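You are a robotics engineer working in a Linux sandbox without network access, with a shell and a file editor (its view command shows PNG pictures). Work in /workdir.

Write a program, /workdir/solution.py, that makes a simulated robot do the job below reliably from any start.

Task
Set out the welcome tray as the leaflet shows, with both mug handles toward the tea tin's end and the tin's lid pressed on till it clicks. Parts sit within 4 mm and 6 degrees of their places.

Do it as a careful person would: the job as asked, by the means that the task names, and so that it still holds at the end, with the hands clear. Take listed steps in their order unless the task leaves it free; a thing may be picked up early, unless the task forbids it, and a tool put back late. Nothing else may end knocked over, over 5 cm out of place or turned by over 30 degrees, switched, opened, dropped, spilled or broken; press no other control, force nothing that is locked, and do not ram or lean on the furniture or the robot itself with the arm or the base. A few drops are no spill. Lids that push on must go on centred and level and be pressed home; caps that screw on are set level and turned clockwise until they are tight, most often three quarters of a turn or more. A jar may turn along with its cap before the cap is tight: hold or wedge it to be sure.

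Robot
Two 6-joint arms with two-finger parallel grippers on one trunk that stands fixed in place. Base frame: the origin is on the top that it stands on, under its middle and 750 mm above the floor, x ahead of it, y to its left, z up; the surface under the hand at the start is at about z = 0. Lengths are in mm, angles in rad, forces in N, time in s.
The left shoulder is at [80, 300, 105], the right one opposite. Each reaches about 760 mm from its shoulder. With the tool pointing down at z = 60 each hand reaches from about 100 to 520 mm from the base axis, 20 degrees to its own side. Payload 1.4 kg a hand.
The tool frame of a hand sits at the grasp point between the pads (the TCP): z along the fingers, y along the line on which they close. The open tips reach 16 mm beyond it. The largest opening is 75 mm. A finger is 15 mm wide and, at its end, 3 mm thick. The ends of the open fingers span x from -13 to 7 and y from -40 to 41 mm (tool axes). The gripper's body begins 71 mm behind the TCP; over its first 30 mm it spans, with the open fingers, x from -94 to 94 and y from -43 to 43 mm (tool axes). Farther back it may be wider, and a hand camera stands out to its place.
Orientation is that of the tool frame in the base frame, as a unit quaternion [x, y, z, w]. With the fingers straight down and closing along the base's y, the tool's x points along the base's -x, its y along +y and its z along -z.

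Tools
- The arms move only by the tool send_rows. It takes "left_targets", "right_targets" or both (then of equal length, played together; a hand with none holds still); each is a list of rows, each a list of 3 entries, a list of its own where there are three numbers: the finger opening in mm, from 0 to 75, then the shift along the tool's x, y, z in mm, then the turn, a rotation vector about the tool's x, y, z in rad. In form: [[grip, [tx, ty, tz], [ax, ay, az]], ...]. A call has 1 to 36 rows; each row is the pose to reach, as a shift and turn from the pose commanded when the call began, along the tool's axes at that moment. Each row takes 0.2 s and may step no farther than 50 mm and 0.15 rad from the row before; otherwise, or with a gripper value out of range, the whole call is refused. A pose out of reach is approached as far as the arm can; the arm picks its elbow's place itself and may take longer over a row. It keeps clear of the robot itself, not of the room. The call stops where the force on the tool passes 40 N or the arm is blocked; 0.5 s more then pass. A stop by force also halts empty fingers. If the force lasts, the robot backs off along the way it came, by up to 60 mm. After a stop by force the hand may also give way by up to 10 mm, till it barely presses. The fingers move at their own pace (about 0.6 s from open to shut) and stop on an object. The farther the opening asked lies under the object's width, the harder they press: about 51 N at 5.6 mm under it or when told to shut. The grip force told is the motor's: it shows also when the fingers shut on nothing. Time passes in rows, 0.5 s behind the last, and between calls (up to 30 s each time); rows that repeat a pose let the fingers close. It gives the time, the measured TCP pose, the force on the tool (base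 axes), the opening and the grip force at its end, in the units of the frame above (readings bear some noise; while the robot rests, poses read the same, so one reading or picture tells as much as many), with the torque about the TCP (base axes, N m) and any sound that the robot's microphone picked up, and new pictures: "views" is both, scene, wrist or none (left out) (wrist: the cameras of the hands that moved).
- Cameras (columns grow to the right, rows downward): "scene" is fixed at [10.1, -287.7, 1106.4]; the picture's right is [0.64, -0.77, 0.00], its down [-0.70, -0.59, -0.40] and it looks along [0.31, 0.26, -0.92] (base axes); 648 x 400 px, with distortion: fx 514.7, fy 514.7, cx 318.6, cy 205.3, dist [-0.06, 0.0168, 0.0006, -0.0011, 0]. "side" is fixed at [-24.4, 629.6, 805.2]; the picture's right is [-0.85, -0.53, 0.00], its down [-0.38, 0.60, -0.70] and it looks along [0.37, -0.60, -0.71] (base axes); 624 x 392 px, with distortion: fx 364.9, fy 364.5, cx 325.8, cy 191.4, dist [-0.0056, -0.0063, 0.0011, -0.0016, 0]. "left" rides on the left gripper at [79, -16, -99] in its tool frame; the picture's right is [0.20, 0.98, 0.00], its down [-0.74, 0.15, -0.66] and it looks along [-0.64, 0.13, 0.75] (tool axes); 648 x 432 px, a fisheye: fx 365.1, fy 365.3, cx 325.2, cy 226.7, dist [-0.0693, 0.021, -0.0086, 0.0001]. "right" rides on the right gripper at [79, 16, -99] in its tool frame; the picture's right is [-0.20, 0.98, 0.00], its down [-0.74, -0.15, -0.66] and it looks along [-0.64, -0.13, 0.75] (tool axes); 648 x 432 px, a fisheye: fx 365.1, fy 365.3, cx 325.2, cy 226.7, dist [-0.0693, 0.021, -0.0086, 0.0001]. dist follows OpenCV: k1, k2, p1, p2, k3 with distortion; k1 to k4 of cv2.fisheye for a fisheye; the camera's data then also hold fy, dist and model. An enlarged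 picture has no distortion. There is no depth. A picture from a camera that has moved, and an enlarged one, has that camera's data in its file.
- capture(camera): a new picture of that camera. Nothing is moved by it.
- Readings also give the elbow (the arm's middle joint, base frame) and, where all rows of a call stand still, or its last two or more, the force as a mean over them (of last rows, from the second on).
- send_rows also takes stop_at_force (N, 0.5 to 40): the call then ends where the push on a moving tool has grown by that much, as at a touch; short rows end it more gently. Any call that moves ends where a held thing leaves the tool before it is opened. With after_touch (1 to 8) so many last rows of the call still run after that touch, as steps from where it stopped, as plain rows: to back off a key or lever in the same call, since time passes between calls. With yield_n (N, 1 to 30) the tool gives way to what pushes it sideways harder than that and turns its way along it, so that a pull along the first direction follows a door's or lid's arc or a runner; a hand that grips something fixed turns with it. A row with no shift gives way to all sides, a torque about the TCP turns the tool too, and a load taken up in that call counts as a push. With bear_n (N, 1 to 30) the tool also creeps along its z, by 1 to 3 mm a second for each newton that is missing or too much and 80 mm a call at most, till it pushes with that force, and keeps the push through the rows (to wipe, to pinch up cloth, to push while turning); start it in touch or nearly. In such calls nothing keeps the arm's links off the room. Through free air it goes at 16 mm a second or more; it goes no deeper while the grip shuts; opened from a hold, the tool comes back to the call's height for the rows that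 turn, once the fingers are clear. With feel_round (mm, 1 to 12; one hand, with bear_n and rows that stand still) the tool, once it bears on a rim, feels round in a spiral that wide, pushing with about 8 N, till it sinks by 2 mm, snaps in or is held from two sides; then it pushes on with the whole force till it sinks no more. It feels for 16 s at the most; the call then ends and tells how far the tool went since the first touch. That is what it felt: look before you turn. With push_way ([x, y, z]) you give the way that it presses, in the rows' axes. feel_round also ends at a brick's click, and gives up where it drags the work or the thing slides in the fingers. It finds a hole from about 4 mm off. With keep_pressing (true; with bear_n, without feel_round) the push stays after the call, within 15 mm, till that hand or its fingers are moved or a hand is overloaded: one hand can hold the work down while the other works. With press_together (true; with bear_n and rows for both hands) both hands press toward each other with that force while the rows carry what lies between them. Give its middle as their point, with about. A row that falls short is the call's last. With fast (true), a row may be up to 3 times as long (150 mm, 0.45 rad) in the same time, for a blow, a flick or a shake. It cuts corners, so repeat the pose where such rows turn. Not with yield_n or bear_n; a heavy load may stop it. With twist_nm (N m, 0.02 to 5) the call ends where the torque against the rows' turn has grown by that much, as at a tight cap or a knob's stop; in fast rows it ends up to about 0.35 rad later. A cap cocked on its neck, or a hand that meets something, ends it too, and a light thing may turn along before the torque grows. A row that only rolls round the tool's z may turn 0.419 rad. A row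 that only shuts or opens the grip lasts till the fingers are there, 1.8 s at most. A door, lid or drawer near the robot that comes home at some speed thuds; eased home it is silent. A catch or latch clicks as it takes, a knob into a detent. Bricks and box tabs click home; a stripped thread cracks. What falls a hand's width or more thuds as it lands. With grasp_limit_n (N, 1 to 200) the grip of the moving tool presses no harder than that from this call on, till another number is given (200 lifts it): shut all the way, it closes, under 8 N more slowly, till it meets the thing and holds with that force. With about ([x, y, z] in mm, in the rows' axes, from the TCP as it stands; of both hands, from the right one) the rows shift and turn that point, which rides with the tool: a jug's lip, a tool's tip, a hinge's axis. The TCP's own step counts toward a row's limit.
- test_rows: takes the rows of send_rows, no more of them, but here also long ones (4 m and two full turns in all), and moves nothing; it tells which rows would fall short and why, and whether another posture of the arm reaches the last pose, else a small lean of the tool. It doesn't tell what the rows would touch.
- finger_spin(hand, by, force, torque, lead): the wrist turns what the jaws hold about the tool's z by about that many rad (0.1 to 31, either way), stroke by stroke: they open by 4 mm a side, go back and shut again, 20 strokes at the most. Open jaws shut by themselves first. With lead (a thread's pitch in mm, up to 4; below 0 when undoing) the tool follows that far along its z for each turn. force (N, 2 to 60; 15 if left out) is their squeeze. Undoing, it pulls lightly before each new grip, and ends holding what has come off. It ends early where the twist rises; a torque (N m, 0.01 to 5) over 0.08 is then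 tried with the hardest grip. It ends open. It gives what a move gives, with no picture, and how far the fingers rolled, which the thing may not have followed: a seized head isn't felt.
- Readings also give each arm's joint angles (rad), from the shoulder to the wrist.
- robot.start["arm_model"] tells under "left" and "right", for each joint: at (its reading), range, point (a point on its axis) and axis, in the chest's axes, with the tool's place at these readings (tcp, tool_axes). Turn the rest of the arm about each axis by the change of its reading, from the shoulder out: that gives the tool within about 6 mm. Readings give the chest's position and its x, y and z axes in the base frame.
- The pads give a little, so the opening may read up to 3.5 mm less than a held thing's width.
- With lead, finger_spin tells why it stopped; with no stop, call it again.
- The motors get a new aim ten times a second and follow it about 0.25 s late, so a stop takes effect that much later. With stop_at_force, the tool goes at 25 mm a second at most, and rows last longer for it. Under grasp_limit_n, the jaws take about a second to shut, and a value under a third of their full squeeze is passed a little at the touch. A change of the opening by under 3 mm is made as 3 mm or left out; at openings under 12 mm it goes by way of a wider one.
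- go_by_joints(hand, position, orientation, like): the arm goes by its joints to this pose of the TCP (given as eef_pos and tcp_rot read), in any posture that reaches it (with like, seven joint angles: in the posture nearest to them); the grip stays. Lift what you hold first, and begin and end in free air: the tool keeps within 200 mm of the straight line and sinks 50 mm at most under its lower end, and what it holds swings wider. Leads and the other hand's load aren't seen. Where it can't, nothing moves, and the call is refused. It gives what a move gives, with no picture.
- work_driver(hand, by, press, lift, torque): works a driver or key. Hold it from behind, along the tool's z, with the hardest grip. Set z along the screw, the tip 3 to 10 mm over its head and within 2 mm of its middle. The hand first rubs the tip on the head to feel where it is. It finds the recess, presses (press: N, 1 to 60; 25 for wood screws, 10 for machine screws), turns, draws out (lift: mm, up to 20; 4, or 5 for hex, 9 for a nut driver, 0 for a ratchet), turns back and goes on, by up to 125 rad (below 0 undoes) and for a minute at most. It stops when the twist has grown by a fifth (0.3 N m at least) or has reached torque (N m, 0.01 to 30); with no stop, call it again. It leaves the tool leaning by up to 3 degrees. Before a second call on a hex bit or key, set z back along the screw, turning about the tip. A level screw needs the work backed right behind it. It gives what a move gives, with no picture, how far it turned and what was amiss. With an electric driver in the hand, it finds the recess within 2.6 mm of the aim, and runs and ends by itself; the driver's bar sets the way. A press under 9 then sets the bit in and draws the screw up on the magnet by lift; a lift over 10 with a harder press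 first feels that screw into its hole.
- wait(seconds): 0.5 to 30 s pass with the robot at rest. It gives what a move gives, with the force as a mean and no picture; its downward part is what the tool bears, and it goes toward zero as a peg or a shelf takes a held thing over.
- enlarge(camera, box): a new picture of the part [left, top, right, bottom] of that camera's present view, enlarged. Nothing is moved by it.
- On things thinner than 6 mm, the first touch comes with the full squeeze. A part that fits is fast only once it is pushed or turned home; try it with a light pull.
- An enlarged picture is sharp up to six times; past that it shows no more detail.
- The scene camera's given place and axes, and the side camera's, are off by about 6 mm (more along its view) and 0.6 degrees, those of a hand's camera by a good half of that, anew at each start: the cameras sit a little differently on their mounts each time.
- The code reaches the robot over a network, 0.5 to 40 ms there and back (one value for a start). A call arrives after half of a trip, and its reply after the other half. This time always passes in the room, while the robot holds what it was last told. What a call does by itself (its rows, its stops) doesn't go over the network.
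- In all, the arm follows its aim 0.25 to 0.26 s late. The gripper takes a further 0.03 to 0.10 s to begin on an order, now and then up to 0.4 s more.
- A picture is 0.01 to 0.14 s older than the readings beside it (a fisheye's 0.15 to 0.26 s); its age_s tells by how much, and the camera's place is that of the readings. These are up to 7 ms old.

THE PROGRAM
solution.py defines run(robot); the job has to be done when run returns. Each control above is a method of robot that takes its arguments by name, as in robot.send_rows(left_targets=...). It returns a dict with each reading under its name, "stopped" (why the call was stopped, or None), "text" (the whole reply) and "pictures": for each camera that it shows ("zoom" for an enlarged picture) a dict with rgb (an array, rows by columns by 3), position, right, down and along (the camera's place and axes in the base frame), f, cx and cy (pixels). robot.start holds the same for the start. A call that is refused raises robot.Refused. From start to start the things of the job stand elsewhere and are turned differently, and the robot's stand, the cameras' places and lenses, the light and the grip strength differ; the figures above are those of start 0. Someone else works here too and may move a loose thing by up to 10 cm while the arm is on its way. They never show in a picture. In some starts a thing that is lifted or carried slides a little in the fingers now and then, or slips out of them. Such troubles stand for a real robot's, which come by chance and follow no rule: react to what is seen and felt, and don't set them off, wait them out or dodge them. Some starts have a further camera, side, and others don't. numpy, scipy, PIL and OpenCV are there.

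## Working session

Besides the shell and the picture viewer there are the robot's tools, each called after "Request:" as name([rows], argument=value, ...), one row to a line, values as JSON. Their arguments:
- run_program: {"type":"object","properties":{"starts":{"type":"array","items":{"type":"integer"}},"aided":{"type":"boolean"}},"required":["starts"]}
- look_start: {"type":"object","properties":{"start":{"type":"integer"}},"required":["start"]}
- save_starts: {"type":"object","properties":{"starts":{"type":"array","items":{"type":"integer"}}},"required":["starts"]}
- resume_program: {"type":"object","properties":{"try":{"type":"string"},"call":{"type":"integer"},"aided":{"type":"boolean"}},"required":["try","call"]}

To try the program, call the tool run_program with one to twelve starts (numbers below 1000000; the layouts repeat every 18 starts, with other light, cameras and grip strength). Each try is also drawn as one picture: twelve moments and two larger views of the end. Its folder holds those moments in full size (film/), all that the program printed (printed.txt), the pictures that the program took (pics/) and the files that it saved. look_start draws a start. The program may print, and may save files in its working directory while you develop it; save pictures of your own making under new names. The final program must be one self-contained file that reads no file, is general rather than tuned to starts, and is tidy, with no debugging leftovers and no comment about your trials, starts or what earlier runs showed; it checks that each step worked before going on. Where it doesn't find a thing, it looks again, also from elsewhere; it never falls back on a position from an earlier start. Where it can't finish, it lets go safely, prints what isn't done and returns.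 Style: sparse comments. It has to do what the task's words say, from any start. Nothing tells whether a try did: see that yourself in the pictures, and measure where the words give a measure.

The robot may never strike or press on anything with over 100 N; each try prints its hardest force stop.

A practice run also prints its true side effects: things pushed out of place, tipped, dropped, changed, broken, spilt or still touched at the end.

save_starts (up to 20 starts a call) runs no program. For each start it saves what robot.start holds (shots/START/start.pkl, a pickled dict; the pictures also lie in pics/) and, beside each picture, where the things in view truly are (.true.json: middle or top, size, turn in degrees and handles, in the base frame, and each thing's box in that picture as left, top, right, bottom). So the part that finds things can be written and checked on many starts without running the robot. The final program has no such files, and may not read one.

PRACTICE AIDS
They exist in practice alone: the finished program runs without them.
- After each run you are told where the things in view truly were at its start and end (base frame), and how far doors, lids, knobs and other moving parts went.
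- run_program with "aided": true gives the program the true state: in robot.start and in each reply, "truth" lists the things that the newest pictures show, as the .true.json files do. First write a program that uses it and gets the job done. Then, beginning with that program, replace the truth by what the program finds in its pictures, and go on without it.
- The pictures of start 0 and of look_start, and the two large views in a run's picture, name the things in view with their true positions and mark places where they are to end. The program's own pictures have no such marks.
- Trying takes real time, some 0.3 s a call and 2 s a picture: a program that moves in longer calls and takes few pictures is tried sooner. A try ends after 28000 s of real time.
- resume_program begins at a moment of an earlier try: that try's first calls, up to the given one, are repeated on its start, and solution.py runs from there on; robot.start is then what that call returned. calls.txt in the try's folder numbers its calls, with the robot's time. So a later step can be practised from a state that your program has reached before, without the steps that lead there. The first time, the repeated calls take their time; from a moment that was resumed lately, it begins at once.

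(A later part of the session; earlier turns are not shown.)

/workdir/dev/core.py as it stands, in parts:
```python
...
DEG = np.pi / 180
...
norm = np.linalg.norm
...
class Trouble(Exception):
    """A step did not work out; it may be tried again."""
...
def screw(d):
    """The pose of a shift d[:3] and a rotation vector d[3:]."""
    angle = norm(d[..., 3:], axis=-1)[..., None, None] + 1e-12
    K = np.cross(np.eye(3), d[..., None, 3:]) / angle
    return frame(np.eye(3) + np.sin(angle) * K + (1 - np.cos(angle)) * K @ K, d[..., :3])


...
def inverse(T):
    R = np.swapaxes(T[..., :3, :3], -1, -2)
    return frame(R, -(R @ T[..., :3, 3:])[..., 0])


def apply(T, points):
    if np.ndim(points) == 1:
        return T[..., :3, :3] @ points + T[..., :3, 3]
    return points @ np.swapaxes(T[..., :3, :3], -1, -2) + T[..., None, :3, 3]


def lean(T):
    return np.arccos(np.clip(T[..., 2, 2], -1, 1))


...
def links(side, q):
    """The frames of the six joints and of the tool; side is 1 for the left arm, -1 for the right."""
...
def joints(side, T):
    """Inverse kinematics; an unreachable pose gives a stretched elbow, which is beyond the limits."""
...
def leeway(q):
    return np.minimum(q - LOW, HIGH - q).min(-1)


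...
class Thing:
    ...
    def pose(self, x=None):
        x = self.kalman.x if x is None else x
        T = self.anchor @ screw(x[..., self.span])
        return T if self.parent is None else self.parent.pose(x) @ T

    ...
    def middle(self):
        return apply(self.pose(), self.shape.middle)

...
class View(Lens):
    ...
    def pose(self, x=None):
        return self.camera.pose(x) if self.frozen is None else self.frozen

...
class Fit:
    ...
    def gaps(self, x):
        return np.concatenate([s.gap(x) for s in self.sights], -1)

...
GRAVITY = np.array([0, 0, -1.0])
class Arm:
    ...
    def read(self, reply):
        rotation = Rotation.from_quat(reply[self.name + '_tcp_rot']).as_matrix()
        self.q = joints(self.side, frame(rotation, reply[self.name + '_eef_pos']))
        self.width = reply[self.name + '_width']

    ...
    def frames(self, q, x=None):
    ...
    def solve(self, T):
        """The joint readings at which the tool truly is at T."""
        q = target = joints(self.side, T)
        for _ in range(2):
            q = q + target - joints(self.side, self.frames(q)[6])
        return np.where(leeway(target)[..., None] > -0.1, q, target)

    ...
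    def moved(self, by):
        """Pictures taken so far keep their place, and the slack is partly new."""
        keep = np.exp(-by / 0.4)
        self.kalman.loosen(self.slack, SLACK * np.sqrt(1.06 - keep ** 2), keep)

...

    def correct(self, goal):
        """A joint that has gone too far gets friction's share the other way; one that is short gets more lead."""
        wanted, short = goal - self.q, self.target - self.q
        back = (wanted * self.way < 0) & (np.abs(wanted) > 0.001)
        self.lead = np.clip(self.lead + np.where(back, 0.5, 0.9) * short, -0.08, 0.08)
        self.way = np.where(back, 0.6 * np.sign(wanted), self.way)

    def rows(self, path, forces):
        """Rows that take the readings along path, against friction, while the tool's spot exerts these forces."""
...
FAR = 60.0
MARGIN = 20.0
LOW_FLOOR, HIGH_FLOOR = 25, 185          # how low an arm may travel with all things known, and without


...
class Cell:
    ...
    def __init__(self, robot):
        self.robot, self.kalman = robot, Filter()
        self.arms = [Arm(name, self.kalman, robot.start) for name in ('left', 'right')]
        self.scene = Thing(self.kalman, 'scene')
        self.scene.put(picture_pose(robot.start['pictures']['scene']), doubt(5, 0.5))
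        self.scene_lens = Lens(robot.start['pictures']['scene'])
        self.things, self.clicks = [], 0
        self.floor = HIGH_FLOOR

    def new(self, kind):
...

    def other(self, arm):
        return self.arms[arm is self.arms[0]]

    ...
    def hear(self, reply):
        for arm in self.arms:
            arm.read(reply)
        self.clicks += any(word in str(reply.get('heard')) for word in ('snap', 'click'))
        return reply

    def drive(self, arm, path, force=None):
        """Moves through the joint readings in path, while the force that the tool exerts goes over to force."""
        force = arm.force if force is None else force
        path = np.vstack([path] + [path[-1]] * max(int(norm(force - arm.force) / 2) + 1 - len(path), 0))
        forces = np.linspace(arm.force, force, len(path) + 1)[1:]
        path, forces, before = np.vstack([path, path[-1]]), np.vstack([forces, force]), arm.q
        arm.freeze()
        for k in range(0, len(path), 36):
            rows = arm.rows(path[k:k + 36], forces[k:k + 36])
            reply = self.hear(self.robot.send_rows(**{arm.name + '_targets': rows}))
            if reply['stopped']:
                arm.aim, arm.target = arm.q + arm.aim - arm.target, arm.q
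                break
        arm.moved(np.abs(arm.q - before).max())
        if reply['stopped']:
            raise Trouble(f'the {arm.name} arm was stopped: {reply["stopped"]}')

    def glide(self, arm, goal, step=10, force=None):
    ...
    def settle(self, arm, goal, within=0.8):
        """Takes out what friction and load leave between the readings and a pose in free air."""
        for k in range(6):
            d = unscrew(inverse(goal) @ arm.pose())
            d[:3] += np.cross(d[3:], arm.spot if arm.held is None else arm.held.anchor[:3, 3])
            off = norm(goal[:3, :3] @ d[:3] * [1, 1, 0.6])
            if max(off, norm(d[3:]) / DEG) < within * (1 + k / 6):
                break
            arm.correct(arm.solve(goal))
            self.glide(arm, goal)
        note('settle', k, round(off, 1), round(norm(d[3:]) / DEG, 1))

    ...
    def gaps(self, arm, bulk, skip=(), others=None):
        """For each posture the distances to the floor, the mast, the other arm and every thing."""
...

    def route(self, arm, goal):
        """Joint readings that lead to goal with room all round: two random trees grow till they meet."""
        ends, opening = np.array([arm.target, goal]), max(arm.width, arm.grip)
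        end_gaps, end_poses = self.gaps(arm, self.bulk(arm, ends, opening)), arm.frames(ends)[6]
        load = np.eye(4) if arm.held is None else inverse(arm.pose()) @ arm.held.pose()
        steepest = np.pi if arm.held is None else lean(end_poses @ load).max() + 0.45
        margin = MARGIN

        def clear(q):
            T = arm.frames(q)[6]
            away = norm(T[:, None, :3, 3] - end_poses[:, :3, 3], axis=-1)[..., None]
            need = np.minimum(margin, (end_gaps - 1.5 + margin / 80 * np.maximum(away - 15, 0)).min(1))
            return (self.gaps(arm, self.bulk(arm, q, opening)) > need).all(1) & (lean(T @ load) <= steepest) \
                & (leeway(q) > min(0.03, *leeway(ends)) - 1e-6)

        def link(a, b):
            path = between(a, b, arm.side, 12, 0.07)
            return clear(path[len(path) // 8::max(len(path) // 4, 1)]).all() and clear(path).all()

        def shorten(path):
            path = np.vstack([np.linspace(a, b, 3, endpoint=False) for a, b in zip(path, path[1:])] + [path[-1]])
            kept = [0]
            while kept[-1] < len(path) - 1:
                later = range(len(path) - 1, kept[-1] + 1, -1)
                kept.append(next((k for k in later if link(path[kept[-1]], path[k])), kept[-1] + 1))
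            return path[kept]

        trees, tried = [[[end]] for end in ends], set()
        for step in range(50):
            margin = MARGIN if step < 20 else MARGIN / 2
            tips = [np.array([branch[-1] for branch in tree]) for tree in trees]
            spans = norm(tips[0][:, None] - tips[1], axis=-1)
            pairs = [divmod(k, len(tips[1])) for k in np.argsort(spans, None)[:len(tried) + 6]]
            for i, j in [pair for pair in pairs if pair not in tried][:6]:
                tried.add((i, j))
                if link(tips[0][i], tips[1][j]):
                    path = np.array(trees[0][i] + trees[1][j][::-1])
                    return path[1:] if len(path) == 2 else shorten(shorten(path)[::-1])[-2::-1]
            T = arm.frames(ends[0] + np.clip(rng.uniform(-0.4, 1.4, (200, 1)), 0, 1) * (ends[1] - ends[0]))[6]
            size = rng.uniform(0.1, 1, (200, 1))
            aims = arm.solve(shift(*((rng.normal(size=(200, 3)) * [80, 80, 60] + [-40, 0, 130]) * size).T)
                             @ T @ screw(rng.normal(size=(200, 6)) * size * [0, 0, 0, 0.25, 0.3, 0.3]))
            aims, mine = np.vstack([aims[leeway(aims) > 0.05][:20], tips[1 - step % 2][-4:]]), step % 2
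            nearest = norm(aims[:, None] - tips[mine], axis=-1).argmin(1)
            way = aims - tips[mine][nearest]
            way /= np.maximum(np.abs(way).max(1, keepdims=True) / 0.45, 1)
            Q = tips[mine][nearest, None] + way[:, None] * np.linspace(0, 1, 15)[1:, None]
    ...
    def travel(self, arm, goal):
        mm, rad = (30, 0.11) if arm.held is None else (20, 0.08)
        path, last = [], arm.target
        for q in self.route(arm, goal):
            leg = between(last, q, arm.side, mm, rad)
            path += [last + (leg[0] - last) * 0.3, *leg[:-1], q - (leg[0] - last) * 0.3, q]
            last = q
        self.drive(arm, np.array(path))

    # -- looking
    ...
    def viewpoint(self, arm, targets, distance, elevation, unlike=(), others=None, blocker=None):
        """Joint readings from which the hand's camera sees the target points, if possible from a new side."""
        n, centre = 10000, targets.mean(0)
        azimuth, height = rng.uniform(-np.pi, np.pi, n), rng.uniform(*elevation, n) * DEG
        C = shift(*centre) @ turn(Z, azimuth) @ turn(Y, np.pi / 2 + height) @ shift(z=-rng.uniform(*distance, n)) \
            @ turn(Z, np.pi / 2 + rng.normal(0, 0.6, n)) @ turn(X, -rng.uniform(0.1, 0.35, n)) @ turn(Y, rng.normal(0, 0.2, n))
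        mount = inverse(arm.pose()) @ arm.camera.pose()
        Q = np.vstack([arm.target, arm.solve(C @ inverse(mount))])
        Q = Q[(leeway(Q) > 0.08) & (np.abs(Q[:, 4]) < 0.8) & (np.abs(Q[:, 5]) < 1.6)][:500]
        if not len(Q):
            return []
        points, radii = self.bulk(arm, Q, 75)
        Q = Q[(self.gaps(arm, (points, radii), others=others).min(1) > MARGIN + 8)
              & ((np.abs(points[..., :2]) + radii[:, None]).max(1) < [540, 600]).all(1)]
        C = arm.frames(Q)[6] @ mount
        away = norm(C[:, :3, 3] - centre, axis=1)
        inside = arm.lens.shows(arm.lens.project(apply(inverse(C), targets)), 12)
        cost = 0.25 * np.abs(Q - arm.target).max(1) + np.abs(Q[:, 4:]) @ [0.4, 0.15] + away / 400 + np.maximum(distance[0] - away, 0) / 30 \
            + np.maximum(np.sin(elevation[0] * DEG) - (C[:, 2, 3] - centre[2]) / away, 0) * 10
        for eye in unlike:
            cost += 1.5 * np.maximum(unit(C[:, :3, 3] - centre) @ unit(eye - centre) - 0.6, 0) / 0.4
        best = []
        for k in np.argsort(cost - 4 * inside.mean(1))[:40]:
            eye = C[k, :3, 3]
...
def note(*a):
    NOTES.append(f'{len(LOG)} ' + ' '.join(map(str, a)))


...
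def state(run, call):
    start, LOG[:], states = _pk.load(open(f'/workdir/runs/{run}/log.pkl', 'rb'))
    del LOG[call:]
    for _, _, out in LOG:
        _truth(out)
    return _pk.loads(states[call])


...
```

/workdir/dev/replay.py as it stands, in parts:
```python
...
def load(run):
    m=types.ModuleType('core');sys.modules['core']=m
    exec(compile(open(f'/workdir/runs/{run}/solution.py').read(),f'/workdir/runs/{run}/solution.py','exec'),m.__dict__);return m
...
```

```bash
cd /workdir && awk '$1>=420 && $1<=482' runs/013_start4/notes.txt | cut -c1-200; python3 - <<'E'
import sys;sys.path.insert(0,'dev')
from core import *
import pickle
np.set_printoptions(precision=2,suppress=True,linewidth=200)
start,LOG,ST=pickle.load(open('runs/013_start4/log.pkl','rb'))
for i in range(440,478):
    n,k,o=LOG[i]
    if n=='send_rows': print(i,o.get('left_eef_pos'),o.get('left_joint angles'),o.get('left_contact_force'),o.get('right_eef_pos'),[l for l in o['text'].split('\n') if ':' not in l or 'short' in l or 'reach' in l])
E
```

```text
423 follow infuser lid 0.62 124 1
426 settle 2 0.8 0.2
428 follow infuser lid 0.61 128 1
428 approach infuser lid true [349.0, -216.0, 24.0] 0 err [ 7.4 10.7 -2.2] 0.3 | lead [  7.7   3.9 -10.1  -2.6  -2.5   6. ]
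429 settle 1 0.9 0.3
431 settle 1 1.4 0.3
433 follow infuser lid 0.57 120 1
433 approach infuser lid true [349.0, -216.0, 24.0] 0 err [ 7.6 10.4 -2. ] 0.3 | lead [  8.9   7.4 -10.3  -3.5  -1.1   6.3]
434 settle 1 0.7 0.4
435 width infuser lid 16.3
441 follow infuser lid 0.68 134 2
441 follow tray 0.66 577 2
441 follow mug 0.73 125 2
441 follow infuser 0.62 144 2
441 lifted infuser lid true [350.0, -216.0, 49.0] 0 err [ 7.  12.8 -0.2] 0.5 | lead [  9.5   6.2 -12.4  -3.5   0.9   6.3]
442 settle 0 1.8 0.2
445 follow infuser lid 0.61 163 2
445 follow tray 0.67 718 2
445 follow mug 0.66 258 2
445 follow infuser 0.51 282 2
445 hover infuser lid true [297.0, 128.0, 144.0] 1 err [ 6.2 11.8 -0.3] -0.4 | miss [ 1.9  2.7 25. ] 0.2 0.0 | host [ 4.8 11.9  0. ] 0.8 | lead [  9.5   6.2 -12.4  -3.5   0.9   6.3]
452 settle 5 3.2 0.3
455 follow infuser lid 0.6 163 2
455 follow tray 0.67 733 2
455 follow mug 0.63 270 2
455 follow infuser 0.54 251 2
455 hover infuser lid true [295.0, 127.0, 129.0] 1 err [ 6.5 11.5  0. ] 0.3 | miss [ 0.   1.7 10.3] 0.6 0.0 | host [ 4.8 11.5  0. ] 0.8 | lead [  2.8   2.  -15.6   1.2   1.   -0.3]
459 settle 4 1.5 0.3
462 follow infuser lid 0.61 164 2
462 follow tray 0.67 735 2
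462 follow mug 0.64 278 2
462 follow infuser 0.52 257 2
462 hover infuser lid true [297.0, 126.0, 131.0] 0 err [ 6.  11.4 -0.5] 0.8 | miss [ 1.6  0.4 11.7] 0.2 0.0 | host [ 4.9 11.8  0.1] 0.8 | lead [  0.9  -0.3 -20.4   5.3   1.6  -7.1]
469 settle 5 2.2 0.2
474 follow infuser lid 0.55 163 2
474 down infuser lid true [295.0, 124.0, 119.0] 1 err [ 6.3 12.2 -0.2] 0.4 | miss [-0.3 -0.8  0.1] 0.6 0.0 | host [ 4.9 11.7  0.1] 0.8 | lead [  2.    8.4 -38.7  14.5   1.6  -2. ]
480 follow infuser lid 0.43 211 2
480 released infuser lid true [295.0, 124.0, 119.0] 0 err [ 6.  12.  -0.3] 0.7 | miss [-0.5 -0.8  0. ] 0.2 0.0 | host [ 5.9 11.7  0. ] 0.8 | lead [  2.    8.4 -38.7  14.5   1.6  -2. ]
480 plan infuser lid 0.2 left direct [22.2 27.6 88.3 45.9 -2.1 -7. ] 3
441 [209.4, 237.3, 264.2] [0.59, -0.616, 0.0, 1.721, 1.435, 1.686, -0.284] [1.1, 0.8, -1.0] [299.9, 115.8, 162.0] []
445 [209.4, 237.3, 264.3] [0.59, -0.616, 0.0, 1.721, 1.435, 1.686, -0.284] [0.5, 0.3, 0.6] [297.2, 117.1, 145.6] []
446 [209.4, 237.3, 264.3] [0.59, -0.616, 0.0, 1.721, 1.435, 1.686, -0.284] [-0.2, 1.0, 0.4] [297.8, 116.1, 149.0] []
447 [209.4, 237.3, 264.3] [0.59, -0.616, 0.0, 1.721, 1.435, 1.686, -0.284] [-0.3, -0.1, -0.2] [298.4, 116.1, 150.3] []
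448 [209.3, 237.3, 264.3] [0.59, -0.616, 0.0, 1.721, 1.435, 1.686, -0.284] [1.3, 0.5, 0.5] [299.2, 116.4, 152.7] []
449 [209.3, 237.3, 264.4] [0.59, -0.616, 0.0, 1.721, 1.435, 1.686, -0.284] [0.1, 0.6, -0.3] [299.5, 115.3, 151.4] []
450 [209.3, 237.3, 264.4] [0.59, -0.616, 0.0, 1.721, 1.435, 1.686, -0.284] [1.3, 1.3, -1.3] [299.8, 115.9, 150.8] []
451 [209.3, 237.3, 264.4] [0.59, -0.616, 0.0, 1.721, 1.435, 1.686, -0.284] [1.5, 0.0, -1.2] [299.5, 114.8, 147.4] []
455 [209.3, 237.3, 264.5] [0.59, -0.616, 0.0, 1.721, 1.435, 1.686, -0.284] [1.0, -0.7, 0.0] [299.8, 115.3, 151.1] []
456 [209.3, 237.3, 264.5] [0.59, -0.616, 0.0, 1.721, 1.435, 1.686, -0.284] [0.1, 0.9, -0.7] [300.0, 114.7, 149.7] []
457 [209.3, 237.3, 264.5] [0.592, -0.616, 0.0, 1.721, 1.435, 1.686, -0.284] [0.2, -0.6, -0.6] [300.0, 114.9, 149.7] []
458 [209.3, 237.3, 264.5] [0.592, -0.616, 0.0, 1.721, 1.435, 1.686, -0.284] [0.7, 0.4, -0.5] [300.8, 113.1, 148.4] []
462 [209.5, 237.6, 264.6] [0.592, -0.616, 0.0, 1.721, 1.435, 1.686, -0.284] [0.1, -0.7, 0.3] [300.9, 112.9, 148.8] []
463 [209.5, 237.6, 264.6] [0.592, -0.616, 0.0, 1.721, 1.435, 1.686, -0.284] [0.9, -0.3, 0.6] [301.0, 114.1, 155.3] []
464 [209.5, 237.6, 264.6] [0.592, -0.616, 0.0, 1.721, 1.435, 1.686, -0.284] [0.2, -0.8, -0.4] [299.8, 114.0, 151.9] []
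465 [209.5, 237.6, 264.6] [0.592, -0.616, 0.0, 1.721, 1.435, 1.686, -0.284] [-0.1, 0.5, -0.1] [300.2, 113.4, 145.6] []
466 [209.5, 237.6, 264.6] [0.592, -0.616, 0.0, 1.721, 1.435, 1.686, -0.284] [0.6, 0.2, 0.7] [300.9, 113.8, 149.2] []
467 [209.5, 237.6, 264.6] [0.592, -0.616, 0.0, 1.721, 1.435, 1.686, -0.284] [0.1, 0.0, -0.6] [300.5, 114.3, 149.6] []
468 [209.5, 237.6, 264.7] [0.592, -0.616, 0.0, 1.721, 1.435, 1.686, -0.284] [1.0, -0.2, 0.0] [300.8, 114.8, 154.7] []
469 [209.5, 237.6, 264.7] [0.592, -0.616, 0.0, 1.721, 1.435, 1.686, -0.284] [-0.2, -0.4, -0.3] [299.1, 113.7, 140.3] []
470 [209.5, 237.6, 264.7] [0.592, -0.616, 0.0, 1.719, 1.435, 1.686, -0.284] [0.7, -0.4, 0.5] [298.4, 111.9, 136.8] []
474 [209.5, 237.6, 264.7] [0.592, -0.618, 0.0, 1.719, 1.435, 1.686, -0.284] [1.2, 0.4, -0.3] [298.8, 111.8, 138.0] []
475 [209.5, 237.6, 264.8] [0.592, -0.618, 0.0, 1.719, 1.435, 1.686, -0.284] [-0.1, -0.2, -0.8] [298.7, 112.3, 138.8] []
476 [209.5, 237.6, 264.8] [0.592, -0.618, 0.0, 1.719, 1.435, 1.686, -0.284] [-0.5, 0.2, -0.3] [293.3, 101.2, 177.5] []
```

```bash
cd /workdir && python3 - <<'E'
import sys;sys.path.insert(0,'dev')
from core import *
import pickle
np.set_printoptions(precision=1,suppress=True,linewidth=200)
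j,v=state('013_start4',441)
a=j.arms[1]
start,LOG,ST=pickle.load(open('runs/013_start4/log.pkl','rb'))
C=links(-1,a.aim)[6]
for i in range(441,478):
    n,k,o=LOG[i]
    if n=='send_rows' and 'right_targets' in k:
        r=k['right_targets'][-1]; C=C@screw(np.r_[r[1],r[2]])
        a.read(o); aim=joints(-1,C)
        print(i,'q',a.q/DEG,'aim-q mrad',(aim-a.q)*1000,'pos',C[:3,3]-o['right_eef_pos'],o['right_contact_force'],o['right_joint angles'],len(k['right_targets']),o['time_s'])
E
```

```text
441 q [59.8 41.3 39.9 75.9 -0.   2.6] aim-q mrad [  8.5  17.3 -40.3  15.1   2.5  -2.4] pos [-1.6  4.4  2.7] [2.2, 3.5, 1.0] [1.042, 0.721, 0.0, 0.696, 1.325, 1.569, 0.045] 27 612.8
445 q [60.  39.8 46.2 71.7 -0.4  3. ] aim-q mrad [  8.1  -2.8 -21.4   1.3   0.4   3.3] pos [-2.   4.5  7.5] [4.4, 7.8, 3.8] [1.047, 0.695, 0.0, 0.808, 1.25, 1.564, 0.052] 5 615.8
446 q [59.9 39.3 46.5 71.5 -0.3  2.9] aim-q mrad [  3.4   3.7 -35.8  11.3   4.3  -3.5] pos [0.9 3.  8.2] [0.4, 2.5, 0.3] [1.045, 0.686, 0.0, 0.808, 1.25, 1.566, 0.051] 2 616.7
447 q [59.8 39.5 45.7 72.1 -0.3  2.9] aim-q mrad [  2.1   7.9 -35.9  11.6   5.2  -6.7] pos [1.7 2.7 6.2] [-1.5, -0.8, -0.6] [1.044, 0.688, 0.0, 0.801, 1.255, 1.566, 0.051] 2 617.6
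448 q [59.8 39.7 44.8 72.5 -0.2  2.9] aim-q mrad [  1.1   5.6 -22.5   5.2   4.  -10.1] pos [1.7 1.8 3.7] [-0.8, -1.8, -1.3] [1.044, 0.695, 0.0, 0.782, 1.265, 1.569, 0.051] 2 618.5
449 q [59.8 39.8 45.  72.6 -0.1  2.4] aim-q mrad [  0.1  -1.  -15.7  -2.2  -2.4  -4.7] pos [1.3 2.6 5.2] [1.1, 1.0, -0.4] [1.044, 0.693, 0.0, 0.787, 1.264, 1.569, 0.042] 2 619.5
450 q [59.7 39.6 45.4 72.1 -0.4  2.3] aim-q mrad [  0.9  -1.4 -13.7  -1.2   0.2   2.4] pos [0.8 2.3 4.7] [1.1, 2.8, 0.4] [1.042, 0.693, 0.0, 0.791, 1.26, 1.564, 0.042] 2 620.4
451 q [59.6 39.2 46.9 71.3 -0.4  2.6] aim-q mrad [  2.4   5.5 -37.   13.2   4.8   3.9] pos [1.  2.8 7.6] [0.8, 2.4, 1.4] [1.042, 0.684, 0.0, 0.819, 1.246, 1.566, 0.045] 2 621.3
455 q [59.6 39.3 45.8 71.9 -0.3  3.3] aim-q mrad [ 0.9 -9.8 -6.6 -7.4  3.6 -1.1] pos [1.3 1.9 6.9] [-0.8, -1.6, -1.6] [1.04, 0.686, 0.0, 0.803, 1.251, 1.564, 0.056] 2 623.7
456 q [59.6 38.5 47.6 70.6 -0.2  3.1] aim-q mrad [ -0.3  -6.4 -14.4  -1.3   1.2  -6.8] pos [1.7 1.6 7.3] [1.0, 2.1, 1.1] [1.04, 0.672, 0.0, 0.833, 1.232, 1.567, 0.054] 2 624.6
457 q [59.6 38.5 47.7 70.5 -0.3  3.1] aim-q mrad [ -1.    1.9 -25.    6.9  -0.4  -9.7] pos [1.9 1.6 6.1] [0.7, 1.2, 0.4] [1.04, 0.672, 0.0, 0.831, 1.232, 1.566, 0.054] 2 625.5
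458 q [59.4 38.4 48.2 70.5 -0.5  2.6] aim-q mrad [  1.7   6.5 -38.8  13.6   2.2  -3.2] pos [1.4 3.  7.7] [-1.5, -2.1, -1.9] [1.037, 0.668, 0.0, 0.841, 1.229, 1.564, 0.045] 2 626.5
462 q [59.3 38.4 48.1 70.6 -0.5  2.5] aim-q mrad [  0.4   5.9 -38.7  13.5  -1.   -2.3] pos [1.4 2.9 8. ] [0.1, 0.3, -0.5] [1.037, 0.668, 0.0, 0.84, 1.23, 1.564, 0.045] 2 628.9
463 q [59.4 38.6 46.3 71.5 -0.5  2.9] aim-q mrad [  3.7   6.5 -20.2   2.8  -0.9  -1. ] pos [-0.2  3.3  2.8] [-1.2, -2.8, -2.1] [1.037, 0.672, 0.0, 0.812, 1.246, 1.564, 0.049] 2 629.8
464 q [59.5 38.7 46.9 71.3 -0.6  2.8] aim-q mrad [  3.4   6.8 -15.9  -2.5   1.9   1.5] pos [0.5 3.6 1.7] [3.4, 6.3, 2.3] [1.037, 0.674, 0.0, 0.819, 1.244, 1.56, 0.049] 2 630.7
465 q [59.5 38.6 48.3 70.4 -0.2  3.1] aim-q mrad [  2.3   7.4 -34.8   7.6   0.3  -1.1] pos [1.2 4.1 6.4] [1.3, 1.5, 0.4] [1.038, 0.674, 0.0, 0.845, 1.229, 1.569, 0.054] 2 631.6
466 q [59.4 38.5 47.7 70.7 -0.5  3. ] aim-q mrad [  1.9   9.6 -37.7  10.9  -0.2  -5.7] pos [1.3 3.6 6.1] [-0.9, -0.7, -1.1] [1.037, 0.674, 0.0, 0.829, 1.236, 1.564, 0.052] 2 632.5
467 q [59.5 38.5 47.6 70.7 -0.4  2.8] aim-q mrad [  3.2  11.4 -43.4  15.9  -0.2  -2.6] pos [0.6 3.8 6.7] [-0.8, -2.0, -1.1] [1.037, 0.674, 0.0, 0.829, 1.236, 1.564, 0.047] 2 633.5
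468 q [59.4 39.  45.7 71.9 -0.6  2.8] aim-q mrad [  4.    5.5 -15.6  -0.6   2.5   2.7] pos [0.  3.3 2.1] [-1.2, -1.9, -1.5] [1.037, 0.679, 0.0, 0.803, 1.251, 1.56, 0.047] 2 634.4
469 q [59.5 37.2 52.1 67.6 -0.6  2.8] aim-q mrad [  2.8   2.7 -27.3   4.3   2.7   3.1] pos [1.  3.8 6.7] [2.1, 2.0, 0.3] [1.038, 0.649, 0.0, 0.909, 1.18, 1.56, 0.047] 6 636.1
470 q [59.4 37.4 52.3 67.9 -0.6  3. ] aim-q mrad [  4.7  16.5 -14.9  11.9   4.7  -0.8] pos [-1.1  1.  -3.7] [-1.5, -2.2, -0.4] [1.038, 0.651, 0.0, 0.916, 1.183, 1.56, 0.051] 3 637.2
474 q [59.3 37.8 51.3 68.6 -1.1  2.9] aim-q mrad [  4.    5.6 -26.1   4.1   6.2   1.2] pos [1.1 3.7 4.9] [-1.7, -2.0, -0.9] [1.033, 0.658, 0.0, 0.901, 1.196, 1.553, 0.051] 3 639.7
475 q [59.4 37.8 51.2 68.7 -0.8  3. ] aim-q mrad [  1.8   5.7 -23.3   3.6   1.7  -0.1] pos [1.2 3.2 4.1] [-0.8, -2.0, 0.0] [1.037, 0.658, 0.0, 0.897, 1.196, 1.557, 0.051] 4 641.2
476 q [59.2 37.9 41.8 77.7 -1.1  2.8] aim-q mrad [  2.1  10.9 -27.5   7.9  -0.2  -1.6] pos [0.5 2.7 2.5] [-0.8, -0.4, -0.6] [1.033, 0.66, 0.0, 0.733, 1.354, 1.552, 0.049] 9 643.5
```

```bash
cd /workdir && cp -r src src_013 && python3 - <<'E'
import re
def sub(path, a, b, n=1):
    s=open(path).read()
    assert s.count(a)>=1, (path,a)
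    assert n!=1 or s.count(a)==1, (path,a,s.count(a))
    open(path,'w').write(s.replace(a,b))
P='src/e_cell.py'
sub(P,"""LOW_FLOOR, HIGH_FLOOR = 25, 185          # how low an arm may travel with all things known, and without
""","""LOW_FLOOR, HIGH_FLOOR = 25, 185          # how low an arm may travel after the survey, and before
ROAM = 100                               # how far someone may have moved a thing
""")
sub(P,"""        self.things, self.clicks = [], 0
        self.floor = HIGH_FLOOR
""","""        self.things, self.fresh, self.clicks, self.floor = [], set(), 0, HIGH_FLOOR
""")
sub(P,"""    def other(self, arm):""","""    def loose(self):
        return [t for t in self.things if t.shape.round and t.parent is None]

    def other(self, arm):""")
sub(P,"""            rows = arm.rows(path[k:k + 36], forces[k:k + 36])
            reply = self.hear(self.robot.send_rows(**{arm.name + '_targets': rows}))
            if reply['stopped']:
                arm.aim, arm.target = arm.q + arm.aim - arm.target, arm.q
                break
        arm.moved(np.abs(arm.q - before).max())
        if reply['stopped']:
            raise Trouble(f'the {arm.name} arm was stopped: {reply["stopped"]}')
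""","""            aim, rows = arm.aim, arm.rows(path[k:k + 36], forces[k:k + 36])
            try:
                stopped = self.hear(self.robot.send_rows(**{arm.name + '_targets': rows}))['stopped']
                aim = arm.q
            except self.robot.Refused as refusal:
                stopped = str(refusal)
            if stopped:
                arm.halt(aim)
                break
        arm.moved(np.abs(arm.q - before).max())
        if stopped:
            raise Trouble(stopped)
""")
sub(P,"""                break
            arm.correct(arm.solve(goal))
""","""                break
            if k and off > 8:
                arm.lead *= 0
                raise Trouble(f'something is in the way of the {arm.name} hand')
            arm.correct(arm.solve(goal))
""")
sub(P,"""    def route(self, arm, goal):
        \"\"\"Joint readings that lead to goal with room all round: two random trees grow till they meet.\"\"\"
        ends, opening = np.array([arm.target, goal]), max(arm.width, arm.grip)
        end_gaps, end_poses = self.gaps(arm, self.bulk(arm, ends, opening)), arm.frames(ends)[6]
        load = np.eye(4) if arm.held is None else inverse(arm.pose()) @ arm.held.pose()
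        steepest = np.pi if arm.held is None else lean(end_poses @ load).max() + 0.45
        margin = MARGIN

        def clear(q):
            T = arm.frames(q)[6]
            away = norm(T[:, None, :3, 3] - end_poses[:, :3, 3], axis=-1)[..., None]
            need = np.minimum(margin, (end_gaps - 1.5 + margin / 80 * np.maximum(away - 15, 0)).min(1))
            return (self.gaps(arm, self.bulk(arm, q, opening)) > need).all(1) & (lean(T @ load) <= steepest) \\
                & (leeway(q) > min(0.03, *leeway(ends)) - 1e-6)
""","""    def headroom(self, bulk):
        \"\"\"For each posture the height over all places to which a part not seen just now may have been moved.\"\"\"
        points, radii = bulk[0][:, 4:], bulk[1][4:]
        room = np.full(len(points), FAR)
        for thing in set(self.loose()) - self.fresh:
            near = norm(points[..., :2] - thing.middle()[:2], axis=-1) < ROAM + thing.shape.size[0] / 2 + radii
            height = points[..., 2] - radii - apply(thing.pose(), thing.shape.skin)[:, 2].max()
            room = np.minimum(room, np.where(near, height + MARGIN - 6, FAR).min(1))
        return room

    def route(self, arm, goal):
        \"\"\"Joint readings that lead to goal with room all round: two random trees grow till they meet.\"\"\"
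        ends, opening = np.array([arm.target, goal]), max(arm.width, arm.grip)
        end_poses = arm.frames(ends)[6]
        load = np.eye(4) if arm.held is None else inverse(arm.pose()) @ arm.held.pose()
        steepest = np.pi if arm.held is None else lean(end_poses @ load).max() + 0.45

        def room(q):
            bulk = self.bulk(arm, q, opening)
            return np.c_[self.headroom(bulk), self.gaps(arm, bulk)]

        def clear(q):
            T = arm.frames(q)[6]
            away = norm(T[:, None, :3, 3] - end_poses[:, :3, 3], axis=-1)[..., None]
            need = np.minimum(margins, (end_room - 1.5 + slopes * np.maximum(away - 15, 0)).min(1))
            return (room(q) > need).all(1) & (lean(T @ load) <= steepest) \\
                & (leeway(q) > min(0.03, *leeway(ends)) - 1e-6)
""")
sub(P,"""        trees, tried = [[[end]] for end in ends], set()
        for step in range(50):
            margin = MARGIN if step < 20 else MARGIN / 2
""","""        trees, end_room = [[[end]] for end in ends], room(ends)
        for step in range(60):
            if step % 20 == 0:
                tried, margins = set(), np.full(end_room.shape[1], MARGIN if step < 40 else MARGIN / 2)
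                slopes = np.r_[0.85, margins[1:] / 80]
                margins[0] -= 999 * (step > 0)
""")
sub(P,"""                    path = np.array(trees[0][i] + trees[1][j][::-1])
""","""                    path = np.array(trees[0][i] + trees[1][j][::-1])
                    if step > 5: note('route', arm.name, step, end_room[:, 0])  #D
""")
sub(P,"""        self.drive(arm, np.array(path))
""","""        self.fresh.clear()
        arm.lead *= 0.5
        self.drive(arm, np.array(path))
""")
sub(P,"""        Q = Q[(self.gaps(arm, (points, radii), others=others).min(1) > MARGIN + 8)
""","""        Q = Q[(self.gaps(arm, (points, radii), others=others).min(1) > MARGIN + 8)
              & (self.headroom((points, radii)) > MARGIN)
""")
sub(P,"""        C = arm.frames(Q)[6] @ mount
""","""        if not len(Q):
            return []
        C = arm.frames(Q)[6] @ mount
""")
P='src/d_arm.py'
sub(P,"""    def correct(self, goal):""","""    def halt(self, aim):
        self.aim, self.target, self.force, self.way = aim, self.q, -GRAVITY * self.weight, np.zeros(6)

    def correct(self, goal):""")
E
cat > build.sh <<'E'
#!/bin/sh
cd /workdir
cat src/[a-z]_*.py > dev/core.py
if [ "$1" = final ]; then cat src/[a-y]_*.py | grep -vE '^\s*(note|check)\(|#D$' | python3 -c "import sys;print(sys.stdin.read().rstrip())" > solution.py; else cp dev/core.py solution.py; fi
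python3 -c "import ast;ast.parse(open('solution.py').read())"
E
grep -h "settle" runs/013*/notes.txt | awk '{print $3}' | sort | uniq -c;  grep -h "settle" runs/013*/notes.txt | sort -k4 -n | tail -5
```

```text
    240 0
    116 1
     35 2
     10 3
      3 4
      5 5
241 settle 0 2.4 0.5
70 settle 3 2.7 0.4
127 settle 5 2.8 0.3
119 settle 5 3.2 0.9
452 settle 5 3.2 0.3
```

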